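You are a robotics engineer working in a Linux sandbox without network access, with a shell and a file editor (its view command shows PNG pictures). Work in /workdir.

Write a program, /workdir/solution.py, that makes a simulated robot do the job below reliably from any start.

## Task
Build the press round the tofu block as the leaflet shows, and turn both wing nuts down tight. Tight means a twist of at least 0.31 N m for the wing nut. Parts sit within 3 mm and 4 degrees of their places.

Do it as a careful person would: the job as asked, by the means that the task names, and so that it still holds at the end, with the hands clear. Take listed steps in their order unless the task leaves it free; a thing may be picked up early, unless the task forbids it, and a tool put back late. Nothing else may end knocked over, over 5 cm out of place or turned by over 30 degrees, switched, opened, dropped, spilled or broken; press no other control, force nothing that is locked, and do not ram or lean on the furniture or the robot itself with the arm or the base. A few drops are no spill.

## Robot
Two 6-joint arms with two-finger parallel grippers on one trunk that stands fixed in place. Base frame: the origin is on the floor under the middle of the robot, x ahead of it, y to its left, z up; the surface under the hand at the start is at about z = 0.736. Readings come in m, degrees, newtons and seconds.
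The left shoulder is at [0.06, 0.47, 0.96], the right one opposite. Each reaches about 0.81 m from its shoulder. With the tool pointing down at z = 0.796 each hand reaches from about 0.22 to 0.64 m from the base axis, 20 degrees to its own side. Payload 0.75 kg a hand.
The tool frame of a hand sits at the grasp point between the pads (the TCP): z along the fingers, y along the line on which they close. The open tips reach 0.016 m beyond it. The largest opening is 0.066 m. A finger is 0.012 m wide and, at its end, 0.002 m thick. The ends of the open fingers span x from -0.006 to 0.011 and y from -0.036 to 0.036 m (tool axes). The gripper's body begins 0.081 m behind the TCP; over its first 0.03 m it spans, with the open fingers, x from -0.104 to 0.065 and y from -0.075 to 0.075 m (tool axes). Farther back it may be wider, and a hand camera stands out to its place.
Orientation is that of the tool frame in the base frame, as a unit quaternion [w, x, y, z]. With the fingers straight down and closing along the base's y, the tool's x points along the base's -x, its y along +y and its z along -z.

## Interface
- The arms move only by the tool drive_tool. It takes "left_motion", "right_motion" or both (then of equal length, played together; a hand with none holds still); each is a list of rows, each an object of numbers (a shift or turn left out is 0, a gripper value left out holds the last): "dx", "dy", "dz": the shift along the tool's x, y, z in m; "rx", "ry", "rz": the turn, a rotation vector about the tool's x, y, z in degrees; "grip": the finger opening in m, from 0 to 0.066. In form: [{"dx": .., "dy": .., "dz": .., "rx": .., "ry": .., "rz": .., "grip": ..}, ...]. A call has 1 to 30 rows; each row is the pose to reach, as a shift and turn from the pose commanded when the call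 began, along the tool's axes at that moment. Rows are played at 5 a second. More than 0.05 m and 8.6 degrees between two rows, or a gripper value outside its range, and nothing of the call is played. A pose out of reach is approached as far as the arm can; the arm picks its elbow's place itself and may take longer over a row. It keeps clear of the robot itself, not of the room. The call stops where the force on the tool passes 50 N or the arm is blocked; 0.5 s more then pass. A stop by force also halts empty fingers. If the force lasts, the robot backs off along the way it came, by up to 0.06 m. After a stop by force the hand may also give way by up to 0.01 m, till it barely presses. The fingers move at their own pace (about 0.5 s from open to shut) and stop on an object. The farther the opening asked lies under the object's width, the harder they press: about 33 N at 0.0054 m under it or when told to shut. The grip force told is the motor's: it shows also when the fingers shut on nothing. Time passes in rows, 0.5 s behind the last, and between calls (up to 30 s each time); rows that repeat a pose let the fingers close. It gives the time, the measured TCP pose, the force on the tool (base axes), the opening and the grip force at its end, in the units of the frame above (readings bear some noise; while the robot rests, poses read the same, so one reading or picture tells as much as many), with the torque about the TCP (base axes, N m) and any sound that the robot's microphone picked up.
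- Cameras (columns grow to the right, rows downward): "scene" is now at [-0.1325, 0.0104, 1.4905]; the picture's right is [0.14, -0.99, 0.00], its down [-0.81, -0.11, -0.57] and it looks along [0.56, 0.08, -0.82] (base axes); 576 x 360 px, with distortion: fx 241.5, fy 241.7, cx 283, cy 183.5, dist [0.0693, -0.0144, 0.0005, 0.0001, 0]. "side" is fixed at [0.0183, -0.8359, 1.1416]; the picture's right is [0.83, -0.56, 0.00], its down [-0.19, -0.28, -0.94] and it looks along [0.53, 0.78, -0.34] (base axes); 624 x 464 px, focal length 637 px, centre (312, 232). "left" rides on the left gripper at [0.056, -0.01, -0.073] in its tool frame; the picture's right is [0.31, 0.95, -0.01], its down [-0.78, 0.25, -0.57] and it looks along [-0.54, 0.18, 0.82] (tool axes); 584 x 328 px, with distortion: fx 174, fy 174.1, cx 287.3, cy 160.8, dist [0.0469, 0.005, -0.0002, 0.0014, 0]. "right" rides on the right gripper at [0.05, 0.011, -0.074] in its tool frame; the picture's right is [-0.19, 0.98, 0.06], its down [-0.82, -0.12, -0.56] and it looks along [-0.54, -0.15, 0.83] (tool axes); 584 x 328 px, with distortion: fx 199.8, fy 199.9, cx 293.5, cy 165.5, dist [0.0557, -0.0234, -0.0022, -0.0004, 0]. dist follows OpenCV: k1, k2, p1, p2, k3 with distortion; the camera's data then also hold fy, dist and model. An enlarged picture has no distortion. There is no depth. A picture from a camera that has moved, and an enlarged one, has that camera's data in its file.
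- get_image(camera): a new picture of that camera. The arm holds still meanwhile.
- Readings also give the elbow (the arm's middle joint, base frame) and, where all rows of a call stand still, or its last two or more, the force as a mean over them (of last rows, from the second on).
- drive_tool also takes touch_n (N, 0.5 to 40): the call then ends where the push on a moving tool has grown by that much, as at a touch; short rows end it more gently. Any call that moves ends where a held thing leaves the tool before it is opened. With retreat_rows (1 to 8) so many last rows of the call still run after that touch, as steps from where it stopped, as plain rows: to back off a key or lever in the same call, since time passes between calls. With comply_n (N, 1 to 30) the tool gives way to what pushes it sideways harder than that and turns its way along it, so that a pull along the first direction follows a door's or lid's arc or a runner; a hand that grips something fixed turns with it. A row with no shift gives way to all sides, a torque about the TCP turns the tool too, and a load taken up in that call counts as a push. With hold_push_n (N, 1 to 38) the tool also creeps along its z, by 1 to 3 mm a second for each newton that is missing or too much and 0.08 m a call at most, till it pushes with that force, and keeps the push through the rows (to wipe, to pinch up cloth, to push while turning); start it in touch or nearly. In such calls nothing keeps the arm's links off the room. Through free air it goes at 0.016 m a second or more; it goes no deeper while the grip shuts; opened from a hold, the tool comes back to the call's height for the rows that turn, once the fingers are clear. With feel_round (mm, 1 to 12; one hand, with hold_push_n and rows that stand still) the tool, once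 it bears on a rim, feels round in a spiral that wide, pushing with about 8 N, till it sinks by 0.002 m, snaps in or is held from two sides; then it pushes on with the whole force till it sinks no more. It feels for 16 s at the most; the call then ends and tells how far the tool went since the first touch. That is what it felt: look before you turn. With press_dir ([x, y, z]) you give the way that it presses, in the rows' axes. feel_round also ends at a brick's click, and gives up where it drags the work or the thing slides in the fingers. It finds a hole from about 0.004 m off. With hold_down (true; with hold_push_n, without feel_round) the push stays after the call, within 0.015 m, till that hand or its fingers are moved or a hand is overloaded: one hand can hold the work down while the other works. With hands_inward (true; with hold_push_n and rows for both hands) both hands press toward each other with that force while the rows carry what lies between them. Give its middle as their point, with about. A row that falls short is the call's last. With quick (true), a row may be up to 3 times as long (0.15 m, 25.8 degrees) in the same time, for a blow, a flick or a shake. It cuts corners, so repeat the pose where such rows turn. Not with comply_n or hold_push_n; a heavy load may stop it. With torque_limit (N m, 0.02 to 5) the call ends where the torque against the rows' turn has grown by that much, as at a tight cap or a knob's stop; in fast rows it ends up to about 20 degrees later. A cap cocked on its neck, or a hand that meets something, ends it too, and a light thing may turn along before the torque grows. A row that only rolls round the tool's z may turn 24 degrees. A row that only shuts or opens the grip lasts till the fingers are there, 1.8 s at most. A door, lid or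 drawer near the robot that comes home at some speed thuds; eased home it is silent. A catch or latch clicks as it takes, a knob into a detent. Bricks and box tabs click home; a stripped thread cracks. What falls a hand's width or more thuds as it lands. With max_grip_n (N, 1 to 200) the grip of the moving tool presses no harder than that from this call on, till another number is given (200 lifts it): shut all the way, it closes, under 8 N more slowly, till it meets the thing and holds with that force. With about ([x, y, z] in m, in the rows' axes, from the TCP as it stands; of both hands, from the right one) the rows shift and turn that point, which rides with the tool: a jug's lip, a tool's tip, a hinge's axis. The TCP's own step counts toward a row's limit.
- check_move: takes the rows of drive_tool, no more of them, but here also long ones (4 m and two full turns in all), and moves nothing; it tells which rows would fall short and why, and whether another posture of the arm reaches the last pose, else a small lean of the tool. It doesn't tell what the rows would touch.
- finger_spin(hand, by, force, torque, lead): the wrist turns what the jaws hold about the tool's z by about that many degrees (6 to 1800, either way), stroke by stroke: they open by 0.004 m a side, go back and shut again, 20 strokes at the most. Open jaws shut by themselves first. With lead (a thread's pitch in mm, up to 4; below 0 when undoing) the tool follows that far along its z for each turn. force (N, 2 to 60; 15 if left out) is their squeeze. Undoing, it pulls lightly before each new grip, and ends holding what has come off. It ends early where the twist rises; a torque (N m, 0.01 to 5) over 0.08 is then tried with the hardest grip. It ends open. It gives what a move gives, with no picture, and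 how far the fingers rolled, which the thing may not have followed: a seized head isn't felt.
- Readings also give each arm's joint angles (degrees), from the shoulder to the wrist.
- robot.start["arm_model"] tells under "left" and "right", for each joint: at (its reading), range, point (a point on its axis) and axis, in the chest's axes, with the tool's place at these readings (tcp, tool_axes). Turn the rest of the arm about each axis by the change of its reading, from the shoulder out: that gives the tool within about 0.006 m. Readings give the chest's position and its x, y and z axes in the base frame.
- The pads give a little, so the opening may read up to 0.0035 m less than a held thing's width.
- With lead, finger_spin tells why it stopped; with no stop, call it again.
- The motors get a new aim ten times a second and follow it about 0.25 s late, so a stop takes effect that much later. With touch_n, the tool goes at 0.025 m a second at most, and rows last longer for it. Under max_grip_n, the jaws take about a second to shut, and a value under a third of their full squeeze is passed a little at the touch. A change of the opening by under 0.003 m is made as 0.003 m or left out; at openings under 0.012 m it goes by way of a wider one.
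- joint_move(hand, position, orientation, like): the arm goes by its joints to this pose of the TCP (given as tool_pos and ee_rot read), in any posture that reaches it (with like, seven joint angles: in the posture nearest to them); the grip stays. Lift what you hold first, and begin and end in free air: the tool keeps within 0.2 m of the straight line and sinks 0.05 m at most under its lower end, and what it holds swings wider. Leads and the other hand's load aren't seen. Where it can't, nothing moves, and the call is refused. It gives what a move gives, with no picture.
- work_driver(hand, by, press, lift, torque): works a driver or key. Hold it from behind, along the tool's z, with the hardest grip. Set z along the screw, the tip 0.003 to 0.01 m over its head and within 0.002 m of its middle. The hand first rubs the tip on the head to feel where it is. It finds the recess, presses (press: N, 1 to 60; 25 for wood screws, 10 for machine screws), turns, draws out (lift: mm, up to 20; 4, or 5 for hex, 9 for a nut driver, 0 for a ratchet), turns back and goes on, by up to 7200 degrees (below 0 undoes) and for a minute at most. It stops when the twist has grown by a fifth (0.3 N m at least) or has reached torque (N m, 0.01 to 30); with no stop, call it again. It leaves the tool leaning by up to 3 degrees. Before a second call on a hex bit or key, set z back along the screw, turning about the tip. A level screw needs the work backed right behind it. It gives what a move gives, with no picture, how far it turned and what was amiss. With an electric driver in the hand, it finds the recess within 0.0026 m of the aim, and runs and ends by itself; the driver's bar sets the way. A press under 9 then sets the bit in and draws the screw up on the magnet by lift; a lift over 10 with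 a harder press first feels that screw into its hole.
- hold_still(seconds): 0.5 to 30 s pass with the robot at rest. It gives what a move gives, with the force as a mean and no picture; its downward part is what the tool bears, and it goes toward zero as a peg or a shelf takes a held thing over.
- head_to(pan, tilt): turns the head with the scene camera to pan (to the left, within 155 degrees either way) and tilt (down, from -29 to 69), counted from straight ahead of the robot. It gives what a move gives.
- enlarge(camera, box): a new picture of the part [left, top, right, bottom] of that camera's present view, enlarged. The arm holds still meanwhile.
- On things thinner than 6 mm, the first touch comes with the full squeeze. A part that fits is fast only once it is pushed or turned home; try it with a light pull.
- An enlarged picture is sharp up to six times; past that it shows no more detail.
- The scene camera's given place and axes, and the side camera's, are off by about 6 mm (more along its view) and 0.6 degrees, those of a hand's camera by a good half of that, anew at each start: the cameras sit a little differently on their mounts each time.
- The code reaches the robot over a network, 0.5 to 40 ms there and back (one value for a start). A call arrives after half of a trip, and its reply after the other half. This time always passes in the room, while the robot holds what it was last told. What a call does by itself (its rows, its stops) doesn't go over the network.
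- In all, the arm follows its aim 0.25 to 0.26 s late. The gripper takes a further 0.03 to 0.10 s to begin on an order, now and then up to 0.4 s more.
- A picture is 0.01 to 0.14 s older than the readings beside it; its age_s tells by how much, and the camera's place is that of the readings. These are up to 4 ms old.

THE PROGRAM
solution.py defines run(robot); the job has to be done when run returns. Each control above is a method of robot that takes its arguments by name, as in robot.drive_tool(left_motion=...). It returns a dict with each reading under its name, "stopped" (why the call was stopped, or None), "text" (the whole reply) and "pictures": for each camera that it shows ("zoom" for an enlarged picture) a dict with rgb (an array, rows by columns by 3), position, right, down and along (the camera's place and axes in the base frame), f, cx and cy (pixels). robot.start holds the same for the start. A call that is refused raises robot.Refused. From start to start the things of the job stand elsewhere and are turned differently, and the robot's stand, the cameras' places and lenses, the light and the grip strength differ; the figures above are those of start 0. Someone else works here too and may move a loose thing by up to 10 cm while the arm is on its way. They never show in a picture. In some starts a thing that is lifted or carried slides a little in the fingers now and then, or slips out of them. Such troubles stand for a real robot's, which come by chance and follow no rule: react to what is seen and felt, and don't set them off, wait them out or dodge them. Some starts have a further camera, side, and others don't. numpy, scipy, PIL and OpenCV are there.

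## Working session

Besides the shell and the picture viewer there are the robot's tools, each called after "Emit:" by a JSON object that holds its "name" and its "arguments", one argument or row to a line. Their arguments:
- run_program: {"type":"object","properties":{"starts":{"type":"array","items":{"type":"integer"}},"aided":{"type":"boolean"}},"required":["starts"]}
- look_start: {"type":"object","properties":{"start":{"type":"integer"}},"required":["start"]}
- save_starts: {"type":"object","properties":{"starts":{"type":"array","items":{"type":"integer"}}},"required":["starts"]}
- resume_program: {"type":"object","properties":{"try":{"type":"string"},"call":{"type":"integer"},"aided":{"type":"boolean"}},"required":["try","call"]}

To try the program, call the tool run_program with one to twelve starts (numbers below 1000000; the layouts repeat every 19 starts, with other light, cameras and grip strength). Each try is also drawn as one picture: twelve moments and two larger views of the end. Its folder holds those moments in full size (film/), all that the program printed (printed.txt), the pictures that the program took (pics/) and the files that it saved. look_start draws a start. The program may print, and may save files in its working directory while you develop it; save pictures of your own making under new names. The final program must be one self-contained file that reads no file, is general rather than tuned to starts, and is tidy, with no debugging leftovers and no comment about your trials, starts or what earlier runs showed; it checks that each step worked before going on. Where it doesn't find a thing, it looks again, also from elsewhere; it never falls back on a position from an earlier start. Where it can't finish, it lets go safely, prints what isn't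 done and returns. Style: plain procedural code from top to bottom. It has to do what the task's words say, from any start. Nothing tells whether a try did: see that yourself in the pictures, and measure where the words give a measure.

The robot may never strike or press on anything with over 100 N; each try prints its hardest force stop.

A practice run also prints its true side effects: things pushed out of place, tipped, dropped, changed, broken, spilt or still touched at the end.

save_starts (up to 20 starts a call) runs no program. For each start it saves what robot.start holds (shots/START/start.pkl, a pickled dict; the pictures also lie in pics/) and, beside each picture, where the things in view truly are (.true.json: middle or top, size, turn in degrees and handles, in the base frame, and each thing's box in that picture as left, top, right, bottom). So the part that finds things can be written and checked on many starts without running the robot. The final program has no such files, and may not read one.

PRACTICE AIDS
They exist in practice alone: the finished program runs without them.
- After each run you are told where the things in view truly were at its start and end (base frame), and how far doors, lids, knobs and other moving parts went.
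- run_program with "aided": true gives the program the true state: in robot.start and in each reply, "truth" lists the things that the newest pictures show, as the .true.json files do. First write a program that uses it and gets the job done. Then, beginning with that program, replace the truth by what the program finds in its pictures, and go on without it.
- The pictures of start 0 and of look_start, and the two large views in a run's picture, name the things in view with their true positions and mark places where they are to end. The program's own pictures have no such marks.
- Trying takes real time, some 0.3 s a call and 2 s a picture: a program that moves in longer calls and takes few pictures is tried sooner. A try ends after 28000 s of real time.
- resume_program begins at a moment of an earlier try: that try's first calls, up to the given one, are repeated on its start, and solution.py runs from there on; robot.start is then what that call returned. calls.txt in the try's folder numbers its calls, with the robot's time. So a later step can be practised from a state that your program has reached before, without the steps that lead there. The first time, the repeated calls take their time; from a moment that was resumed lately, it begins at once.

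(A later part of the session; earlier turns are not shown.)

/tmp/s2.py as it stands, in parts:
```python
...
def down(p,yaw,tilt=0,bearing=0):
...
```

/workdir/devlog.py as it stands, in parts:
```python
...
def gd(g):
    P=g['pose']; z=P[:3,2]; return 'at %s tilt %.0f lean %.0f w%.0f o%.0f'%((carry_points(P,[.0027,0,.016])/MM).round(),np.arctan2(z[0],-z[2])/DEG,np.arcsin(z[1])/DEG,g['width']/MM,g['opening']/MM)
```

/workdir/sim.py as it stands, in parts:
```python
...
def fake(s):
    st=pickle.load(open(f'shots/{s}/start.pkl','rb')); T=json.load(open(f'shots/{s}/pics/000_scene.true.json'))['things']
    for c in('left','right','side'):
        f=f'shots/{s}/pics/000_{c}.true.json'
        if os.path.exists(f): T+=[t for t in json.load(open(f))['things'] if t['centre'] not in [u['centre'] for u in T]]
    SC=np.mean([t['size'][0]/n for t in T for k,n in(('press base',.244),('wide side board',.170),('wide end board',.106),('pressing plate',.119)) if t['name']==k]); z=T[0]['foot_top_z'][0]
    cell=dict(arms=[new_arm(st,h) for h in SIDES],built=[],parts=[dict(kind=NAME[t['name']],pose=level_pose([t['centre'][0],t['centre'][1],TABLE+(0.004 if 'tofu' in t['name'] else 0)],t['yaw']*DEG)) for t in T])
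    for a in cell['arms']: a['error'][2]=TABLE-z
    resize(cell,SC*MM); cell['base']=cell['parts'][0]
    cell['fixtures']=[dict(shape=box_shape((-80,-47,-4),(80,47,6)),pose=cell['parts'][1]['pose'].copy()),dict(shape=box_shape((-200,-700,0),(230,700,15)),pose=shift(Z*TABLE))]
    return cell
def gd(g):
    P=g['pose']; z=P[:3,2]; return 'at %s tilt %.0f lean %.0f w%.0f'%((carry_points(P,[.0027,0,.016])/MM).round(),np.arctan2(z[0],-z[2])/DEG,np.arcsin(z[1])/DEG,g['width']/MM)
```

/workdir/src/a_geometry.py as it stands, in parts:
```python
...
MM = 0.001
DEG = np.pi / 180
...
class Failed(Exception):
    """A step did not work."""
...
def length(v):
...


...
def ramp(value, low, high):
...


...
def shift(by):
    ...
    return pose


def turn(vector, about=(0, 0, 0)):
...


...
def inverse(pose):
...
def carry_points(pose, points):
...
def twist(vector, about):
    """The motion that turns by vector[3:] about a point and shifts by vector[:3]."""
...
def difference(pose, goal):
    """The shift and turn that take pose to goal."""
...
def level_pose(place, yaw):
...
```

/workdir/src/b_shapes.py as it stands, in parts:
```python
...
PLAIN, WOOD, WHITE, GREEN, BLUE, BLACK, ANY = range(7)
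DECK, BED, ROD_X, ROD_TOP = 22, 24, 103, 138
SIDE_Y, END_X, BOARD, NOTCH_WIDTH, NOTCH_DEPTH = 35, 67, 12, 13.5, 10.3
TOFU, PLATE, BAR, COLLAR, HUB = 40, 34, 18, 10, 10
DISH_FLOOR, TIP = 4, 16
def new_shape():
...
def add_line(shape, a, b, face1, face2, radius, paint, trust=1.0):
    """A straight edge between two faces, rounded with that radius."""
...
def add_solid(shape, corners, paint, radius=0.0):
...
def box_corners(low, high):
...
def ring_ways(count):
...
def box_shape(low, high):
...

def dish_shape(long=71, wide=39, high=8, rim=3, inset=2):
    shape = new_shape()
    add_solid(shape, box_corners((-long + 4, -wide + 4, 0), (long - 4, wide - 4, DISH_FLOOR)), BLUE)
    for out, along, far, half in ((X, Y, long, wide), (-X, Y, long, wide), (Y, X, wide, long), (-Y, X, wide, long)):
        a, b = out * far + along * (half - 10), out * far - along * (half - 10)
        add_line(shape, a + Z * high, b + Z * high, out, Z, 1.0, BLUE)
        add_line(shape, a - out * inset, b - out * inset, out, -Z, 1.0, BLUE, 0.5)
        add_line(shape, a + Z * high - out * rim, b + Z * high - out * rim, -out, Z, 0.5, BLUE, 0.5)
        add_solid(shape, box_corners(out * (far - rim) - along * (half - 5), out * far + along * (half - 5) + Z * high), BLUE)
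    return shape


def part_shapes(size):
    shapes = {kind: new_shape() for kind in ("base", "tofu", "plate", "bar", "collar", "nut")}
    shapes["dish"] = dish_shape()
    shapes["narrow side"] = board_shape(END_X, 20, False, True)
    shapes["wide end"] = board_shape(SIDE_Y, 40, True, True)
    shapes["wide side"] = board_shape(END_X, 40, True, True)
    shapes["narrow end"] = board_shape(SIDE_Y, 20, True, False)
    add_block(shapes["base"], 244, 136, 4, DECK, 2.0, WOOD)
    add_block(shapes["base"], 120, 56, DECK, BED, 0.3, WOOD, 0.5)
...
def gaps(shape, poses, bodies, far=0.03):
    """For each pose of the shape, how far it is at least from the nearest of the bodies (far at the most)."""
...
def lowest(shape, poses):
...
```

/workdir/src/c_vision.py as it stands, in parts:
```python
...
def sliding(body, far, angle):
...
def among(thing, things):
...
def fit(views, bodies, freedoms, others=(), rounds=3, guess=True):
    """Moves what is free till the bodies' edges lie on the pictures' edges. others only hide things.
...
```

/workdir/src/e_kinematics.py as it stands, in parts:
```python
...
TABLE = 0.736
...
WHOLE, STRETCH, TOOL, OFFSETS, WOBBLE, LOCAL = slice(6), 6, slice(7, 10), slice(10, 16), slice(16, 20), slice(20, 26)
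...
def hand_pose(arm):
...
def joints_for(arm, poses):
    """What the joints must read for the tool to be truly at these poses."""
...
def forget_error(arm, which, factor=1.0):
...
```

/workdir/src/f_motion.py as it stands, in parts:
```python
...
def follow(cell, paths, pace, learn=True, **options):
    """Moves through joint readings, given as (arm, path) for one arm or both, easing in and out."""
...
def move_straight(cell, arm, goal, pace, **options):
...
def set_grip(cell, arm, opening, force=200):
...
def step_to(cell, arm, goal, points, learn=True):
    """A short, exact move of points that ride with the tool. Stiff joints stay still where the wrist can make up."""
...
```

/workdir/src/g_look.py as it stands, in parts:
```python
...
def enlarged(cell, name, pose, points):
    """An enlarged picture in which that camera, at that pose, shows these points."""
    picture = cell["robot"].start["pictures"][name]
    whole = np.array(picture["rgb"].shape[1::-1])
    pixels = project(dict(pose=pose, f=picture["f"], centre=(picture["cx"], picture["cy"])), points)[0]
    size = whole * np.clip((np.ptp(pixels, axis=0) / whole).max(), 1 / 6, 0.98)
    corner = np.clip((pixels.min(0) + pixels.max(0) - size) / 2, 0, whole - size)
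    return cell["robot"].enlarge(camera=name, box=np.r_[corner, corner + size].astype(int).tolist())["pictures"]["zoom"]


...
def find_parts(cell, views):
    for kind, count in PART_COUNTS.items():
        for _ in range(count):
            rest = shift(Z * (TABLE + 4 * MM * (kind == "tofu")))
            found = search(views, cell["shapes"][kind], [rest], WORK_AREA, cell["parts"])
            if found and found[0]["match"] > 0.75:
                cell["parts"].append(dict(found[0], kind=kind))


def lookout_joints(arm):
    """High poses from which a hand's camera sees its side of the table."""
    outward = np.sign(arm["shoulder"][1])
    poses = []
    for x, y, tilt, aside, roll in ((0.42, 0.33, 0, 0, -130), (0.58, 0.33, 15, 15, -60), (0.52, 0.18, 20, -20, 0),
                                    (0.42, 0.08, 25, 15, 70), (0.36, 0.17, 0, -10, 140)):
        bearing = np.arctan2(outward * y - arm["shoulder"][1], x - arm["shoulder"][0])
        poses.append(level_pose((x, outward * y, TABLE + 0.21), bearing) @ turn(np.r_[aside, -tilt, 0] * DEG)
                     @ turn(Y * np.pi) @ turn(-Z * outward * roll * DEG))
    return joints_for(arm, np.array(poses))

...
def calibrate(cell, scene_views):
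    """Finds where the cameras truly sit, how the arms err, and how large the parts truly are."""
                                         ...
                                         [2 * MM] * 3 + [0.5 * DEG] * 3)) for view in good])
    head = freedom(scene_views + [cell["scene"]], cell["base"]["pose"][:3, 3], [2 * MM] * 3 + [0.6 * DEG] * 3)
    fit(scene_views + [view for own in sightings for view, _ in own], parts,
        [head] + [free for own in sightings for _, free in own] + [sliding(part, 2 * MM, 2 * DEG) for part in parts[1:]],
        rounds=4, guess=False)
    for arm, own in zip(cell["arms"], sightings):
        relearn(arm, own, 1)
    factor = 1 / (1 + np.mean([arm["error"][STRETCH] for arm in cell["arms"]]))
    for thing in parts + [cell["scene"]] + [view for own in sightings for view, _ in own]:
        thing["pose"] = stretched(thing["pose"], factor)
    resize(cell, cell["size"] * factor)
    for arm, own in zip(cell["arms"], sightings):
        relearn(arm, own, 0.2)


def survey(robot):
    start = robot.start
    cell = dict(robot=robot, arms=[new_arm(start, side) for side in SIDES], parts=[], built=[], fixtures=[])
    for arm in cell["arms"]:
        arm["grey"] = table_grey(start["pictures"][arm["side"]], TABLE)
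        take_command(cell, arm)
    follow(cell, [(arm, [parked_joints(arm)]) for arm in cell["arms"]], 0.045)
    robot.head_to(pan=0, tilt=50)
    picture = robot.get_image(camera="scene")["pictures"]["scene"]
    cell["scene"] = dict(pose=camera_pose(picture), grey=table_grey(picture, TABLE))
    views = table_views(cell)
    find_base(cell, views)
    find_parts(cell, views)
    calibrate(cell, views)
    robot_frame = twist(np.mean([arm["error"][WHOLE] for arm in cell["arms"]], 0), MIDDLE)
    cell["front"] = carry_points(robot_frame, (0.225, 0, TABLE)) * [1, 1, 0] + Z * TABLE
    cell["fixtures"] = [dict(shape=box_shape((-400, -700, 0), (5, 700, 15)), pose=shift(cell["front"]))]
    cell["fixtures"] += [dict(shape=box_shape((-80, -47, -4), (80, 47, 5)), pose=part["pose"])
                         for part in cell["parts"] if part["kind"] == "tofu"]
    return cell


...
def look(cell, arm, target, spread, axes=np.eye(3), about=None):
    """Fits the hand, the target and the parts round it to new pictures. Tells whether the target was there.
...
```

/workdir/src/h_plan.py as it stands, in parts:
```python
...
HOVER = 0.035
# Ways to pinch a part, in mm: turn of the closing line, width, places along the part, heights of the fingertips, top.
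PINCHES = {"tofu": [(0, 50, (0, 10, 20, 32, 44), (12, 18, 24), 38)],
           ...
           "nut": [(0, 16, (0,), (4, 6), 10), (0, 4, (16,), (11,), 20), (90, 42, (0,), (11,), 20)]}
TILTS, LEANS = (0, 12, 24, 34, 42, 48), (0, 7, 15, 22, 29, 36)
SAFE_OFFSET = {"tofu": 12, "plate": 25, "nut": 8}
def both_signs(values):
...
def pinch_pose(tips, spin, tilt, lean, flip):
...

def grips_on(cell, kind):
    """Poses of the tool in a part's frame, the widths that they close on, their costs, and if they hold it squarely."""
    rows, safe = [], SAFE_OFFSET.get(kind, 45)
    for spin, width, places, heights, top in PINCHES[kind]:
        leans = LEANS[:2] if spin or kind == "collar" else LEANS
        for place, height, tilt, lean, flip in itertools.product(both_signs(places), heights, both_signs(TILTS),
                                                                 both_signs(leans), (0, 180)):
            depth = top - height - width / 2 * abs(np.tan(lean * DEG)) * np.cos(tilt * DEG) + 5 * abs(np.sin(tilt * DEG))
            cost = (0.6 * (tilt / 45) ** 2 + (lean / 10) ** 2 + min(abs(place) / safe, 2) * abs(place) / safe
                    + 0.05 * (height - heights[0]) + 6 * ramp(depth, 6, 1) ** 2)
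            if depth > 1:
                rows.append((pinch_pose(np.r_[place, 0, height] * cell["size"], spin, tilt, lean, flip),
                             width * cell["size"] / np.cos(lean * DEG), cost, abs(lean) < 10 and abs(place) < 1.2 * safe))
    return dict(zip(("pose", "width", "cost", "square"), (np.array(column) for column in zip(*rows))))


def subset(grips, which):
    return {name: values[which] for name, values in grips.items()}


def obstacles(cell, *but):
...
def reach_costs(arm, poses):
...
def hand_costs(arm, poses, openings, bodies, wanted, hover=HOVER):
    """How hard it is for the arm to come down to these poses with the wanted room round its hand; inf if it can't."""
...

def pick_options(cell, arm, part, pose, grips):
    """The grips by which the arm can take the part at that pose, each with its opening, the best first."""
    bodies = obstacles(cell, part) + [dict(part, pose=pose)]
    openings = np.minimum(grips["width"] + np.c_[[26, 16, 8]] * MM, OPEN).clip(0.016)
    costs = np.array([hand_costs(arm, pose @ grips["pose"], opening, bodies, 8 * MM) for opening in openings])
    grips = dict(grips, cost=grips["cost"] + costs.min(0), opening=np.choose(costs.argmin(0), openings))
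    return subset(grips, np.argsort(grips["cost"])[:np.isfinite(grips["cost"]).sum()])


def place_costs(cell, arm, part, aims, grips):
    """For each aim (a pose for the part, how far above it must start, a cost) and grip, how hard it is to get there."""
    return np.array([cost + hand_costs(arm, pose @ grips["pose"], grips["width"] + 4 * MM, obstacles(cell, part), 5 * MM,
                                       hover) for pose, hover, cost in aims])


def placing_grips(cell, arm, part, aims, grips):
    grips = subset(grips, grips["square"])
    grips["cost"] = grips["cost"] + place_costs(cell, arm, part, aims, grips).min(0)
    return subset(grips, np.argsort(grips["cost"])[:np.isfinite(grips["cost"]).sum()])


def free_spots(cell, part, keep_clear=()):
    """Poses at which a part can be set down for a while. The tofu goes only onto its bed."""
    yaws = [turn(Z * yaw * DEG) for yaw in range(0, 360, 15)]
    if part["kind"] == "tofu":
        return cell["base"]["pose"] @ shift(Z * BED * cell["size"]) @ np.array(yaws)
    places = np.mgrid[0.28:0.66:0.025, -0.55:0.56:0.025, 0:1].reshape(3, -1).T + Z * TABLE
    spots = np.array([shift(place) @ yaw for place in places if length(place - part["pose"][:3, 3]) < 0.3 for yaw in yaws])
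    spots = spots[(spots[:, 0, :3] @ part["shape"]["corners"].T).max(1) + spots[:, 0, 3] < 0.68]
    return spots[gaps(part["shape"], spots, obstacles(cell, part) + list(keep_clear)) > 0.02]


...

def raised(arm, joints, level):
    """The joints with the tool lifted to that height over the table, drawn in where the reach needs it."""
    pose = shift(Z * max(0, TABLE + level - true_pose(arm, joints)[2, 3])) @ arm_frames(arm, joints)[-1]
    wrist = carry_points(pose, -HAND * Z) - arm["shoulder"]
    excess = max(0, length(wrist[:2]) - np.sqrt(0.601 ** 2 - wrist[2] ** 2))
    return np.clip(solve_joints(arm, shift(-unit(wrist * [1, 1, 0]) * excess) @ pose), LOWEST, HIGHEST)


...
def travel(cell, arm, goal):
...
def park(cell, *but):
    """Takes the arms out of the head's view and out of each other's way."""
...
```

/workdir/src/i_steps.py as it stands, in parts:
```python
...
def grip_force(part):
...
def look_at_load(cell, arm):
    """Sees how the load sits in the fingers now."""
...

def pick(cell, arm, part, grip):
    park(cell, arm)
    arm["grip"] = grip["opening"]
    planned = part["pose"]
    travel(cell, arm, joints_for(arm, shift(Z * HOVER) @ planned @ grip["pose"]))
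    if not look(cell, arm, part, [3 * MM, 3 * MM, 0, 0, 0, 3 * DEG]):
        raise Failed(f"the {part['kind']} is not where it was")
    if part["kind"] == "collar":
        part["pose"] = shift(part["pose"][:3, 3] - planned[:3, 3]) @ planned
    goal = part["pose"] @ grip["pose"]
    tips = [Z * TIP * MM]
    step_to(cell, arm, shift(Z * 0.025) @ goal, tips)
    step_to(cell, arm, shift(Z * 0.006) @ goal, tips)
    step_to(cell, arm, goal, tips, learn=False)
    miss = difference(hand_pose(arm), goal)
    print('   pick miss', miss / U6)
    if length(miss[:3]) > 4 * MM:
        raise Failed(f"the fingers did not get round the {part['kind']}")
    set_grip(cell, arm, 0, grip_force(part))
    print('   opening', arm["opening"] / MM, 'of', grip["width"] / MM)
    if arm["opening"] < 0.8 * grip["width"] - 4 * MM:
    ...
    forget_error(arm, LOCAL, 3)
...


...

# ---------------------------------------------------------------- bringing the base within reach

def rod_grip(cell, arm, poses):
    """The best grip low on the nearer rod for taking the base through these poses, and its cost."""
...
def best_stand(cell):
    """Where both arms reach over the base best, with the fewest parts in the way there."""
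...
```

```bash
cd /workdir && python - <<'E'
s=open('src/b_shapes.py').read()
a=s.index('def dish_shape'); b=s.index('def part_shapes')
s=s[:a]+'''def dish_shape():
    shape = new_shape()
    add_solid(shape, box_corners((-69, -37, 0), (69, 37, DISH_FLOOR)), BLUE)
    for out, along, far, half in ((X, Y, 72.5, 31), (-X, Y, 72.5, 31), (Y, X, 40.5, 63), (-Y, X, 40.5, 63)):
        a, b = out * far + along * half, out * far - along * half
        add_line(shape, a + 8 * Z, b + 8 * Z, out, Z, 1.0, BLUE)
        add_line(shape, a - 2 * out, b - 2 * out, out, -Z, 1.0, BLUE, 0.5)
        add_line(shape, a + 8 * Z - 3 * out, b + 8 * Z - 3 * out, -out, Z, 0.5, BLUE, 0.5)
        add_solid(shape, box_corners(b - 3 * out - 5 * along, a + 5 * along + 8 * Z), BLUE)
    return shape


'''+s[b:]
open('src/b_shapes.py','w').write(s)

s=open('src/g_look.py').read()
a=s.index('    cell["fixtures"] += [dict(shape=box_shape((-80'); b=s.index('    return cell\n',a)
s=s[:a]+s[b:]
s=s.replace('''                cell["parts"].append(dict(found[0], kind=kind))
''','''                cell["parts"].append(dict(found[0], kind=kind))


def find_dish(cell, views):
    tofu = parts_of(cell, "tofu")[0]
    dish = dict(kind="dish", shape=cell["shapes"]["dish"], pose=shift(Z * (TABLE - tofu["pose"][2, 3])) @ tofu["pose"])
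    fit(views, [dish], [sliding(dish, 8 * MM, DEG)], cell["parts"])
    cell["parts"].append(dish)


def parts_of(cell, kind):
    return [part for part in cell["parts"] if part["kind"] == kind]
''').replace("    calibrate(cell, views)\n","    calibrate(cell, views)\n    find_dish(cell, views)\n")
s=s.replace('''parts + [cell["scene"]] + [view''','''parts + scene_views + [cell["scene"]] + [view''')
open('src/g_look.py','w').write(s)

s=open('src/h_plan.py').read()
a=s.index('# Ways to pinch'); b=s.index('TILTS, LEANS')
s=s[:a]+'''# Ways to pinch a part, in mm: turn of the closing line, width, places along and across that line, heights of the
# fingertips, top of the faces.
PINCHES = {"tofu": [(0, 50, 0, (0, 10, 20, 32, 44), (12, 18, 24), 38)],
           "dish": [(90, 3, 71, (0, 12, 24), (6, 7.5), 12), (0, 3, 39, (0, 28, 56), (6, 7.5), 12)],
           "narrow side": [(0, 12, 0, (0, 20, 40, 52), (7, 11), 20)],
           "wide end": [(0, 12, 0, (0, 10, 20, 47), (26, 32), 40)],
           "wide side": [(0, 12, 0, (0, 20, 40, 52), (25, 30), 40)],
           "narrow end": [(0, 12, 0, (0, 10, 20, 47), (7, 11), 20)],
           "plate": [(0, 24, 0, (0, 14, 27), (17, 22, 25), 33)],
           "bar": [(0, 28, 0, (0, 20, 45, 80, 108), (5, 9, 12), 18)],
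           "collar": [(spin, 20, 0, (0,), (4, 6), 10) for spin in range(0, 180, 15)],
           "nut": [(0, 16, 0, (0,), (4, 6), 10), (0, 4, 0, (16,), (11,), 20), (90, 42, 0, (0,), (11,), 20)]}
'''+s[b:]
a=s.index('def grips_on'); b=s.index('def subset')
s=s[:a]+'''def grips_on(cell, kind):
    """Poses of the tool in a part's frame, with their widths and costs, and whether they hold it square and balanced."""
    rows, safe = [], SAFE_OFFSET.get(kind, 45)
    for spin, width, aside, places, heights, top in PINCHES[kind]:
        leans = LEANS[:2] if kind == "collar" or (kind == "nut" and spin) else LEANS
        for side, place, tilt, lean, height, flip in itertools.product(
                *(both_signs(values) for values in ((aside,), places, TILTS, leans)), heights, (0, 180)):
            tips = carry_points(turn(Z * spin * DEG), (place, side, height)) * cell["size"]
            depth = top - height - width / 2 * abs(np.tan(lean * DEG)) * np.cos(tilt * DEG) + 5 * abs(np.sin(tilt * DEG))
            cost = (0.6 * (tilt / 45) ** 2 + (lean / 10) ** 2 + min((place / safe) ** 2, 1.5)
                    + 0.05 * (height - heights[0]) + 6 * ramp(depth, 6, 1) ** 2)
            if depth > 1:
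                rows.append((pinch_pose(tips, spin, tilt, lean, flip), width * cell["size"] / np.cos(lean * DEG), cost,
                             abs(lean) < 10, abs(place) < 1.2 * safe and not aside))
    return dict(zip(("pose", "width", "cost", "square", "balanced"), (np.array(column) for column in zip(*rows))))


'''+s[b:]
s=s.replace('''    grips = subset(grips, grips["square"])''','''    grips = subset(grips, grips["square"] & grips["balanced"])''')
s=s.replace('''    bodies = obstacles(cell, part) + [dict(part, pose=pose)]
''','''    bodies = obstacles(cell, part) if part["kind"] == "dish" else obstacles(cell)
''').replace("def pick_options(cell, arm, part, pose, grips):","def pick_options(cell, arm, part, grips):").replace(" the part at that pose, each"," the part, each")
s=s.replace('''hand_costs(arm, pose @ grips["pose"], opening, bodies, 8 * MM)''','''hand_costs(arm, part["pose"] @ grips["pose"], opening, bodies, 7 * MM)''').replace(".clip(0.016)",".clip(0.013)")
a=s.index('def free_spots'); b=s.index('def raised')
s=s[:a]+'''def free_motions(cell, group, keep_clear=()):
    """Motions over the table that would leave these parts at a free spot."""
    origin = group[0]["pose"][:3, 3]
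    places = np.mgrid[0.28:0.66:0.025, -0.55:0.56:0.025, 0:1].reshape(3, -1).T + Z * origin[2]
    turns = [turn(Z * yaw * DEG, origin) for yaw in range(-90, 91, 15)]
    motions = np.array([shift(place - origin) @ yaw for place in places if length(place - origin) < 0.3 for yaw in turns])
    for part in group:
        spots = motions @ part["pose"]
        far = (spots[:, 0, :3] @ part["shape"]["corners"].T).max(1) + spots[:, 0, 3]
        motions = motions[(far < 0.68) & (gaps(part["shape"], spots, obstacles(cell, *group) + list(keep_clear)) > 0.02)]
    return motions


def slide_track(origin, motions):
    """The motions on the way to these, for a slide in which the origin goes straight."""
    start = shift(origin)
    return np.array([[twist(whole * share, origin) for share in np.linspace(0, 1, 9)[1:]]
                     for whole in (difference(start, motion @ start) for motion in motions)]).reshape(-1, 8, 4, 4)


def staging_plan(cell, group, motions, onward):
    """The best way to give the parts one of these motions, by sliding or by carrying; onward is what each costs."""
    best = dict(cost=np.inf)
    origin, others = group[0]["pose"][:3, 3], obstacles(cell, *group)
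    costs = onward + 3 * np.linalg.norm((motions @ np.r_[origin, 1])[:, :3] - origin, axis=1) + 0.5 * (1 - motions[:, 0, 0])
    good = np.argsort(costs)[:600]
    tracks, costs = slide_track(origin, motions[good]), costs[good]
    slides = np.ones(len(good), bool)
    for part in group:
        room = gaps(part["shape"], tracks.reshape(-1, 4, 4) @ part["pose"], others).reshape(-1, 8)
        slides &= room.min(1, initial=1) > min(8 * MM, gaps(part["shape"], [part["pose"]], others)[0])
    for part, arm in itertools.product(group if len(good) else [], cell["arms"]):
        options = pick_options(cell, arm, part, grips_on(cell, part["kind"]))
        for grip in (subset(options, number) for number in range(min(len(options["cost"]), 60))):
            tool = part["pose"] @ grip["pose"]
            carried = 0.7 if grip["balanced"] and len(group) == 1 else np.inf
            totals = grip["cost"] + costs + np.where(slides, 0, carried)
            few = np.argsort(totals + reach_costs(arm, tracks[:, -1] @ tool))[:8]
            if totals[few].min() < best["cost"]:
                on_way = hand_costs(arm, tracks[few].reshape(-1, 4, 4) @ tool, grip["opening"], others, 7 * MM).reshape(-1, 8)
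                totals = totals[few] + np.where(slides[few], on_way.max(1), on_way[:, -1])
                if totals.min() < best["cost"]:
                    choice = few[totals.argmin()]
                    best = dict(cost=totals.min(), arm=arm, part=part, grip=grip, group=group, slide=slides[choice],
                                track=tracks[choice] @ part["pose"])
    return best


def plan_transfer(cell, part, aims):
    """How to take the part: straight to one of its aims, or first to a spot where it can be gripped better."""
    group = [part] + [dish for dish in parts_of(cell, "dish")
                      if part["kind"] == "tofu" and length((dish["pose"] - part["pose"])[:3, 3]) < 0.035]
    grips, motions = grips_on(cell, part["kind"]), free_motions(cell, group)
    best, onward = dict(cost=np.inf), np.full(len(motions), np.inf)
    for arm in cell["arms"]:
        placing = placing_grips(cell, arm, part, aims, grips)
        options = pick_options(cell, arm, part, placing) if len(placing["cost"]) else placing
        if len(options["cost"]) and options["cost"][0] < best["cost"]:
            best = dict(cost=options["cost"][0], arm=arm, part=part, grip=subset(options, 0))
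        for pose, cost in zip(placing["pose"][:12], placing["cost"]):
            onward = np.minimum(onward, cost + reach_costs(arm, motions @ part["pose"] @ pose))
    onward += 2 if part["kind"] == "tofu" else 1.2
    if best["cost"] > onward.min(initial=np.inf):
        best = min(best, staging_plan(cell, group, motions, onward), key=lambda plan: plan["cost"])
    return best


'''+s[b:]
open('src/h_plan.py','w').write(s)

s=open('src/i_steps.py').read()
b=s.index('# ---------------------------------------------------------------- bringing the base')
open('src/j_base.py','w').write(s[b:])
a=s.index('def pick(')
s=s[:a]+'''def look_at_lying(cell, arm, part, far, angle):
    """Sees where a part lies. Its turn doesn't show if it is round, and is then left as it was."""
    before = part["pose"]
    if not look(cell, arm, part, [far, far, 0, 0, 0, angle]):
        raise Failed(f"the {part['kind']} is not where it was")
    if part["kind"] == "collar":
        part["pose"] = shift(part["pose"][:3, 3] - before[:3, 3]) @ before


def take_hold(cell, arm, part, grip, force):
    park(cell, arm)
    arm["grip"] = grip["opening"]
    travel(cell, arm, joints_for(arm, shift(Z * HOVER) @ part["pose"] @ grip["pose"]))
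    look_at_lying(cell, arm, part, 3 * MM, 3 * DEG)
    goal, tips = part["pose"] @ grip["pose"], [Z * TIP * MM]
    for height in (0.024, 0.008, 0):
        step_to(cell, arm, shift(Z * height) @ goal, tips, height > 0)
    miss = difference(hand_pose(arm), goal)
    if length(miss[:3]) > 4 * MM:
        raise Failed(f"the fingers did not get round the {part['kind']}")
    set_grip(cell, arm, 0, force)
    print('   pick miss', miss / U6, 'opening', arm["opening"] / MM, 'of', grip["width"] / MM)
    if arm["opening"] < 0.8 * grip["width"] - 4 * MM:
        raise Failed(f"the fingers missed the {part['kind']}")
    arm.update(held=part, hold=inverse(hand_pose(arm)) @ part["pose"])


def pick_up(cell, arm, part, grip):
    take_hold(cell, arm, part, grip, grip_force(part))
    move_straight(cell, arm, shift(Z * HOVER) @ hand_pose(arm), 8 * MM)
    forget_error(arm, LOCAL, 3)
    look_at_load(cell, arm)


def let_go(cell, arm, opening, hover=HOVER):
    part, arm["held"] = arm["held"], None
    pose = hand_pose(arm)
    part["pose"] = pose @ arm["hold"]
    set_grip(cell, arm, opening)
    move_straight(cell, arm, shift(Z * hover) @ pose, 5 * MM)
    forget_error(arm, LOCAL, 3)


def stage(cell, plan):
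    """Slides or carries a part to another spot on the table."""
    arm, part, grip, spot = plan["arm"], plan["part"], plan["grip"], plan["track"][-1]
    if plan["slide"]:
        take_hold(cell, arm, part, grip, min(grip_force(part), 20))
        riders = [(other, inverse(part["pose"]) @ other["pose"]) for other in plan["group"]]
        follow(cell, [(arm, joints_for(arm, shift(Z * MM) @ plan["track"] @ grip["pose"]))], 6 * MM, False)
    else:
        pick_up(cell, arm, part, grip)
        riders = [(part, np.eye(4))]
        goal = spot @ grip["pose"]
        goal = shift(Z * max(0, TABLE - lowest(part["shape"], goal @ arm["hold"]))) @ goal
        travel(cell, arm, joints_for(arm, shift(Z * HOVER) @ goal))
        for height in (0.01, 0):
            step_to(cell, arm, shift(Z * height) @ goal, [Z * TIP * MM], height > 0)
    let_go(cell, arm, grip["opening"])
    moved = difference(spot, part["pose"]) * [1, 1, 0, 0, 0, 1]
    for other, offset in riders:
        other["pose"] = twist(moved, spot[:3, 3]) @ spot @ offset
    for other, _ in riders:
        look_at_lying(cell, arm, other, 8 * MM, 8 * DEG)


'''
open('src/i_steps.py','w').write(s)
E
cat > src/k_build.py <<'E'
# ---------------------------------------------------------------- building the press

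# In the leaflet's order: a part's places on the base (x, y, z in mm, and its turn), how far above them it starts to
# engage, and the boards that it has to line up with.
STEPS = {"tofu": ([(0, 0, BED, 0)], 0, ()),
         "narrow side": ([(0, y, DECK, 0) for y in (-SIDE_Y, SIDE_Y)], 0, ()),
         "wide end": ([(x, 0, DECK, 90) for x in (-END_X, END_X)], 20, ("narrow side",)),
         "wide side": ([(0, y, DECK + 20, 0) for y in (-SIDE_Y, SIDE_Y)], 20, ("wide end",)),
         "narrow end": ([(x, 0, DECK + 40, 90) for x in (-END_X, END_X)], 20, ("wide side",)),
         "plate": ([(0, 0, BED + TOFU, 0)], 18, ("wide side", "narrow end")),
         "bar": ([(0, 0, BED + TOFU + PLATE, 0)], 40, ()),
         "collar": ([(x, 0, BED + TOFU + PLATE + BAR, 0) for x in (-ROD_X, ROD_X)], 22, ()),
         "nut": ([(x, 0, BED + TOFU + PLATE + BAR + COLLAR, 0) for x in (-ROD_X, ROD_X)], 12, ())}


def free_places(cell, kind):
    return [place for place in STEPS[kind][0] if all(part["place"] != place for part in cell["built"])]


def place_pose(cell, place):
    return cell["base"]["pose"] @ level_pose(np.array(place[:3]) * cell["size"], place[3] * DEG)


def offset_from(pose, seat):
    """The shift and turn from the seat to the pose, taking a part turned end for end as the same."""
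    return difference(seat @ turn(Z * np.pi * (pose[:3, 0] @ seat[:3, 0] < 0)), pose)


def seat_pose(cell, kind, place):
    """The place as it is now: it follows the boards that are there."""
    seat = place_pose(cell, place)
    posts = carry_points(cell["base"]["pose"], np.array(box_corners((-END_X, -SIDE_Y, 0), (END_X, SIDE_Y, 0))[::2])
                         * cell["size"]) * [1, 1, 0] + Z * seat[2, 3]
    rates, moves = [], []
    for board in (part for part in cell["built"] if part["kind"] in STEPS[kind][2]):
        own = place_pose(cell, board["place"])
        motion = twist(offset_from(board["pose"], own), own[:3, 3])
        for post in posts:
            on_board, on_seat = (abs(carry_points(inverse(pose), post)[1]) < 5 * MM for pose in (own, seat))
            if on_board and (on_seat or kind == "plate"):
                rates.append(np.c_[X, Y, np.cross(Z, post - seat[:3, 3])][:2])
                moves.append((carry_points(motion, post) - post)[:2])
    if rates:
        x, y, yaw = np.linalg.lstsq(np.concatenate(rates), np.concatenate(moves))[0]
        seat = twist(np.r_[x, y, 0, 0, 0, yaw], seat[:3, 3]) @ seat
    return seat


def release_poses(cell, kind):
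    """Poses at which a part may be let go, counted from its seat, with their costs."""
    yaws = range(0, 360, 30 if kind in ("collar", "nut") else 180)
    ways = [(np.eye(4), 0)]
    if kind == "narrow side":
        ways += [(turn(X * lean * DEG, -np.sign(lean) * Y * BOARD / 2 * cell["size"]), (lean / 22) ** 4)
                 for lean in both_signs((15, 19, 23))]
    if kind == "wide end":
        ways += [(shift(Z * height * MM), height / 8) for height in (3, 6)]
    return [(turn(Z * yaw * DEG) @ pose, cost) for yaw in yaws for pose, cost in ways]


def aims_for(cell, kind):
    hover = max(STEPS[kind][1] * cell["size"] + 0.012, HOVER)
    return [dict(place=place, release=release, pose=seat_pose(cell, kind, place) @ release, hover=hover, cost=cost)
            for place in free_places(cell, kind) for release, cost in release_poses(cell, kind)]


def part_ends(part):
    return np.array([-X, X]) * 0.8 * part["shape"]["corners"][:, 0].max()


def wiggle(cell, arm, goal, radius):
    path = [twist(np.r_[way[:2] * radius * min(1, (step + 1) / 6), 0, 0, 0, 0], goal[:3, 3]) @ goal
            for step, way in enumerate(np.tile(ring_ways(6), (2, 1)))]
    follow(cell, [(arm, joints_for(arm, np.array(path + [goal])))], 2 * MM, False)


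def lower_into(cell, arm, goal, entry):
    """Lowers the load gently from just over where it engages. Tells whether it got down."""
    ends = carry_points(arm["hold"], part_ends(arm["held"]))
    wiggles = 0
    for _ in range(int(entry / (3 * MM)) + 8):
        height = hand_pose(arm)[2, 3] - goal[2, 3]
        if height < 0.6 * MM:
            return True
        wanted = max(height - 5 * MM, -0.7 * MM)
        step_to(cell, arm, shift(Z * wanted) @ goal, ends, False)
        print('      lower %.1f' % (wanted / MM), difference(goal, hand_pose(arm)) / U6)
        if hand_pose(arm)[2, 3] - goal[2, 3] > height - 1.5 * MM:
            if height < 2.5 * MM:
                return True
            wiggles += 1
            if wiggles > 2:
                return False
            wiggle(cell, arm, shift(Z * (wanted + MM)) @ goal, (1 + wiggles) * MM)
            print('      wiggle', difference(goal, hand_pose(arm)) / U6)
    return False


def put_in(cell, arm, grip):
    part = arm["held"]
    kind = part["kind"]
    entry, aims = STEPS[kind][1] * cell["size"], aims_for(cell, kind)
    costs = place_costs(cell, arm, part, aims, dict(pose=inverse(arm["hold"])[None], width=grip["width"]))[:, 0]
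    if not np.isfinite(costs.min()):
        raise Failed(f"the {kind} sits badly in the fingers")
    aim = aims[costs.argmin()]
    print('   aim', aim['place'], difference(np.eye(4), aim['release']) / U6, costs.min())
    travel(cell, arm, joints_for(arm, shift(Z * aim["hover"]) @ aim["pose"] @ inverse(arm["hold"])))
    for attempt in range(4):
        for height in (entry + 7 * MM, entry + 3 * MM):
            look_at_load(cell, arm)
            pose = seat_pose(cell, kind, aim["place"]) @ aim["release"]
            goal = pose @ inverse(arm["hold"])
            for extra in (2 * MM, 0):
                step_to(cell, arm, shift(Z * (height + extra)) @ goal, carry_points(arm["hold"], part_ends(part)))
        if lower_into(cell, arm, goal, entry):
            look_at_load(cell, arm)
            print('   down', difference(pose, part["pose"]) / U6)
            misses = carry_points(part["pose"], part_ends(part)) - carry_points(pose, part_ends(part))
            if abs(misses).max() < 2.5 * MM:
                break
    let_go(cell, arm, grip["width"] + 4 * MM, aim["hover"] + 0.015)
    part["pose"] = part["pose"] @ inverse(aim["release"])
    if not look(cell, arm, part, np.r_[[2 * MM] * 3, 4 * DEG, 2 * DEG, 2 * DEG], part["pose"][:3, :3]):
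        raise Failed(f"the {kind} is not in its place")
    print('   PLACED', kind, offset_from(part["pose"], place_pose(cell, aim["place"])) / U6)
    part["place"] = aim["place"]
    cell["built"].append(part)


def build_in(cell, kind):
    for _ in range(4):
        aims = aims_for(cell, kind)
        plan = min((plan_transfer(cell, part, aims) for part in parts_of(cell, kind) if not among(part, cell["built"])),
                   key=lambda plan: plan["cost"])
        if not np.isfinite(plan["cost"]):
            raise Failed(f"no hand can take the {kind} where it is")
        print('PLAN', plan['part']['kind'], '%.1f' % plan['cost'], plan['arm']['side'], gd(plan['grip']), (plan['slide'], difference(plan['part']['pose'], plan['track'][-1]) / U6) if 'track' in plan else '')
        if "track" in plan:
            stage(cell, plan)
        else:
            pick_up(cell, plan["arm"], plan["part"], plan["grip"])
            put_in(cell, plan["arm"], plan["grip"])
            return


E
python - <<'E'
s=open('/workdir/src/h_plan.py').read()
a=s.index('def place_costs'); b=s.index('def placing_grips')
s=s[:a]+'''def place_costs(cell, arm, part, aims, grips):
    """For each aim (a pose for the part, how far above it must hover, a cost) and grip, how hard it is to get there."""
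    return np.array([aim["cost"] + hand_costs(arm, aim["pose"] @ grips["pose"], grips["width"] + 4 * MM,
                                              obstacles(cell, part), 5 * MM, aim["hover"]) for aim in aims])


'''+s[b:]
open('/workdir/src/h_plan.py','w').write(s)
s=open('/workdir/sim.py').read()
a=s.index("    cell['fixtures']=[")
b=s.index("    return cell")
s=s[:a]+'''    cell['front']=np.array([.225,0,TABLE]); cell['fixtures']=[dict(shape=box_shape((-200,-700,0),(230,700,15)),pose=shift(Z*TABLE))]
    t=cell['parts'][1]['pose']; t=t@turn(Z*np.pi*(t[1,0]<0))
    cell['parts'].append(dict(kind='dish',shape=cell['shapes']['dish'],pose=t@shift(np.r_[{2:(-6,-2),4:(0,12),5:(3,12),8:(-10,0),1:(4,4),3:(1,1),0:(-10,-3)}.get(s,(8,-8)),-4]*MM)))
'''+s[b:]
s=s.replace("w%.0f'%","w%.0f o%.0f'%").replace("g['width']/MM)","g['width']/MM,g['opening']/MM)")
open('/workdir/sim.py','w').write(s)
E
cat > t12.py <<'E'
from sim import *
U6=np.r_[[MM]*3,[DEG]*3]
for s in map(int,sys.argv[1:]):
    cell=fake(s); track,bl=best_stand(cell); print('layout',s,round(cell['size']/MM,3),'blockers',[b['kind'] for b in bl],track[-1][:2,3],[round(rod_grip(cell,a,track[::2])[1],1) for a in cell['arms']])
    for b in bl:
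        m=free_motions(cell,[b],[dict(cell['base'],pose=p) for p in track]); plan=staging_plan(cell,[b],m,0); print('  aside',plan['cost'],plan['track'][-1][:2,3]); b['pose']=plan['track'][-1]
    cell['base']['pose']=track[-1]
    for kind in STEPS:
        while free_places(cell,kind):
            t0=time.time(); aims=aims_for(cell,kind)
            plan=min((plan_transfer(cell,p,aims) for p in parts_of(cell,kind) if not among(p,cell['built'])),key=lambda p:p['cost'])
            if not np.isfinite(plan['cost']): print('  NO PLAN',kind); break
            p=plan['part']; print('  ',p['kind'],'%.1f'%plan['cost'],plan['arm']['side'][0],gd(plan['grip']),'%.0fs'%(time.time()-t0),end=' ')
            if 'track' in plan:
                M=plan['track'][-1]@inverse(p['pose']); print('slide' if plan['slide'] else 'carry',(difference(p['pose'],plan['track'][-1])/U6)[[0,1,5]].round())
                for q in plan['group']: q['pose']=M@q['pose']
            else:
                g=plan['grip']; c=place_costs(cell,plan['arm'],p,aims,dict(pose=g['pose'][None],width=g['width']))[:,0]; a=aims[c.argmin()]
                print('place %.1f'%c.min(),round(np.arccos(a['release'][2,2])/DEG),round(a['release'][2,3]/MM)); p.update(place=a['place'],pose=place_pose(cell,a['place'])); cell['built'].append(p)
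E
export OMP_NUM_THREADS=1; python t12.py 4
```

```text
layout 4 1.055 blockers [] [ 0.32 -0.03] [np.float64(0.0), np.float64(0.0)]
   dish 3.1 r at [-75.  25.   6.] tilt -0 lean -34 w3 o19 6s slide [-111.  -66.  -15.]
   tofu 0.1 r at [ 0.  0. 13.] tilt 12 lean 0 w53 o66 1s place 0.0 0 0
   narrow side 1.1 l at [0. 0. 7.] tilt 0 lean 7 w13 o39 32s place 0.6 19 2
   narrow side 1.8 l at [21.  0. 12.] tilt -12 lean 7 w13 o39 10s place 0.8 19 2
   wide end 1.1 r at [-50.   0.  27.] tilt 0 lean 0 w13 o39 23s place 0.0 0 0
   wide end 1.1 r at [-50.   0.  27.] tilt 0 lean 0 w13 o39 5s place 0.0 0 0
   wide side 0.3 l at [ 0.  0. 32.] tilt 0 lean 0 w13 o39 8s place 0.0 0 0
   wide side 0.6 l at [ 0.  0. 32.] tilt 34 lean 0 w13 o39 3s place 0.0 0 0
   narrow end 0.5 r at [ 0.  0. 12.] tilt -34 lean 0 w13 o39 12s place 0.0 0 0
   narrow end 0.6 r at [0. 0. 7.] tilt 0 lean 7 w13 o39 3s place 0.1 0 0
   plate 14.5 r at [ 0.  0. 26.] tilt -42 lean 29 w29 o45 5s carry [-132.  -38.   15.]
   plate 0.3 r at [ 0.  0. 18.] tilt 0 lean 0 w25 o51 4s place 0.0 0 0
   bar 4.7 l at [ 0.  0. 13.] tilt 34 lean 15 w31 o57 5s slide [-107.  -21.    0.]
   bar 0.0 l at [0. 0. 5.] tilt 12 lean 0 w30 o56 2s place 0.0 0 0
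   collar 0.1 l at [0. 0. 4.] tilt -0 lean 0 w21 o47 52s place 0.1 0 0
   collar 0.8 l at [0. 0. 6.] tilt -19 lean 29 w21 o47 13s place 0.3 0 0
   nut 0.0 r at [ 0.  0. 12.] tilt 0 lean 0 w44 o66 8s place 0.0 0 0
   nut 0.2 r at [ 0.  0. 12.] tilt 0 lean 24 w44 o66 2s place 0.0 0 0
```

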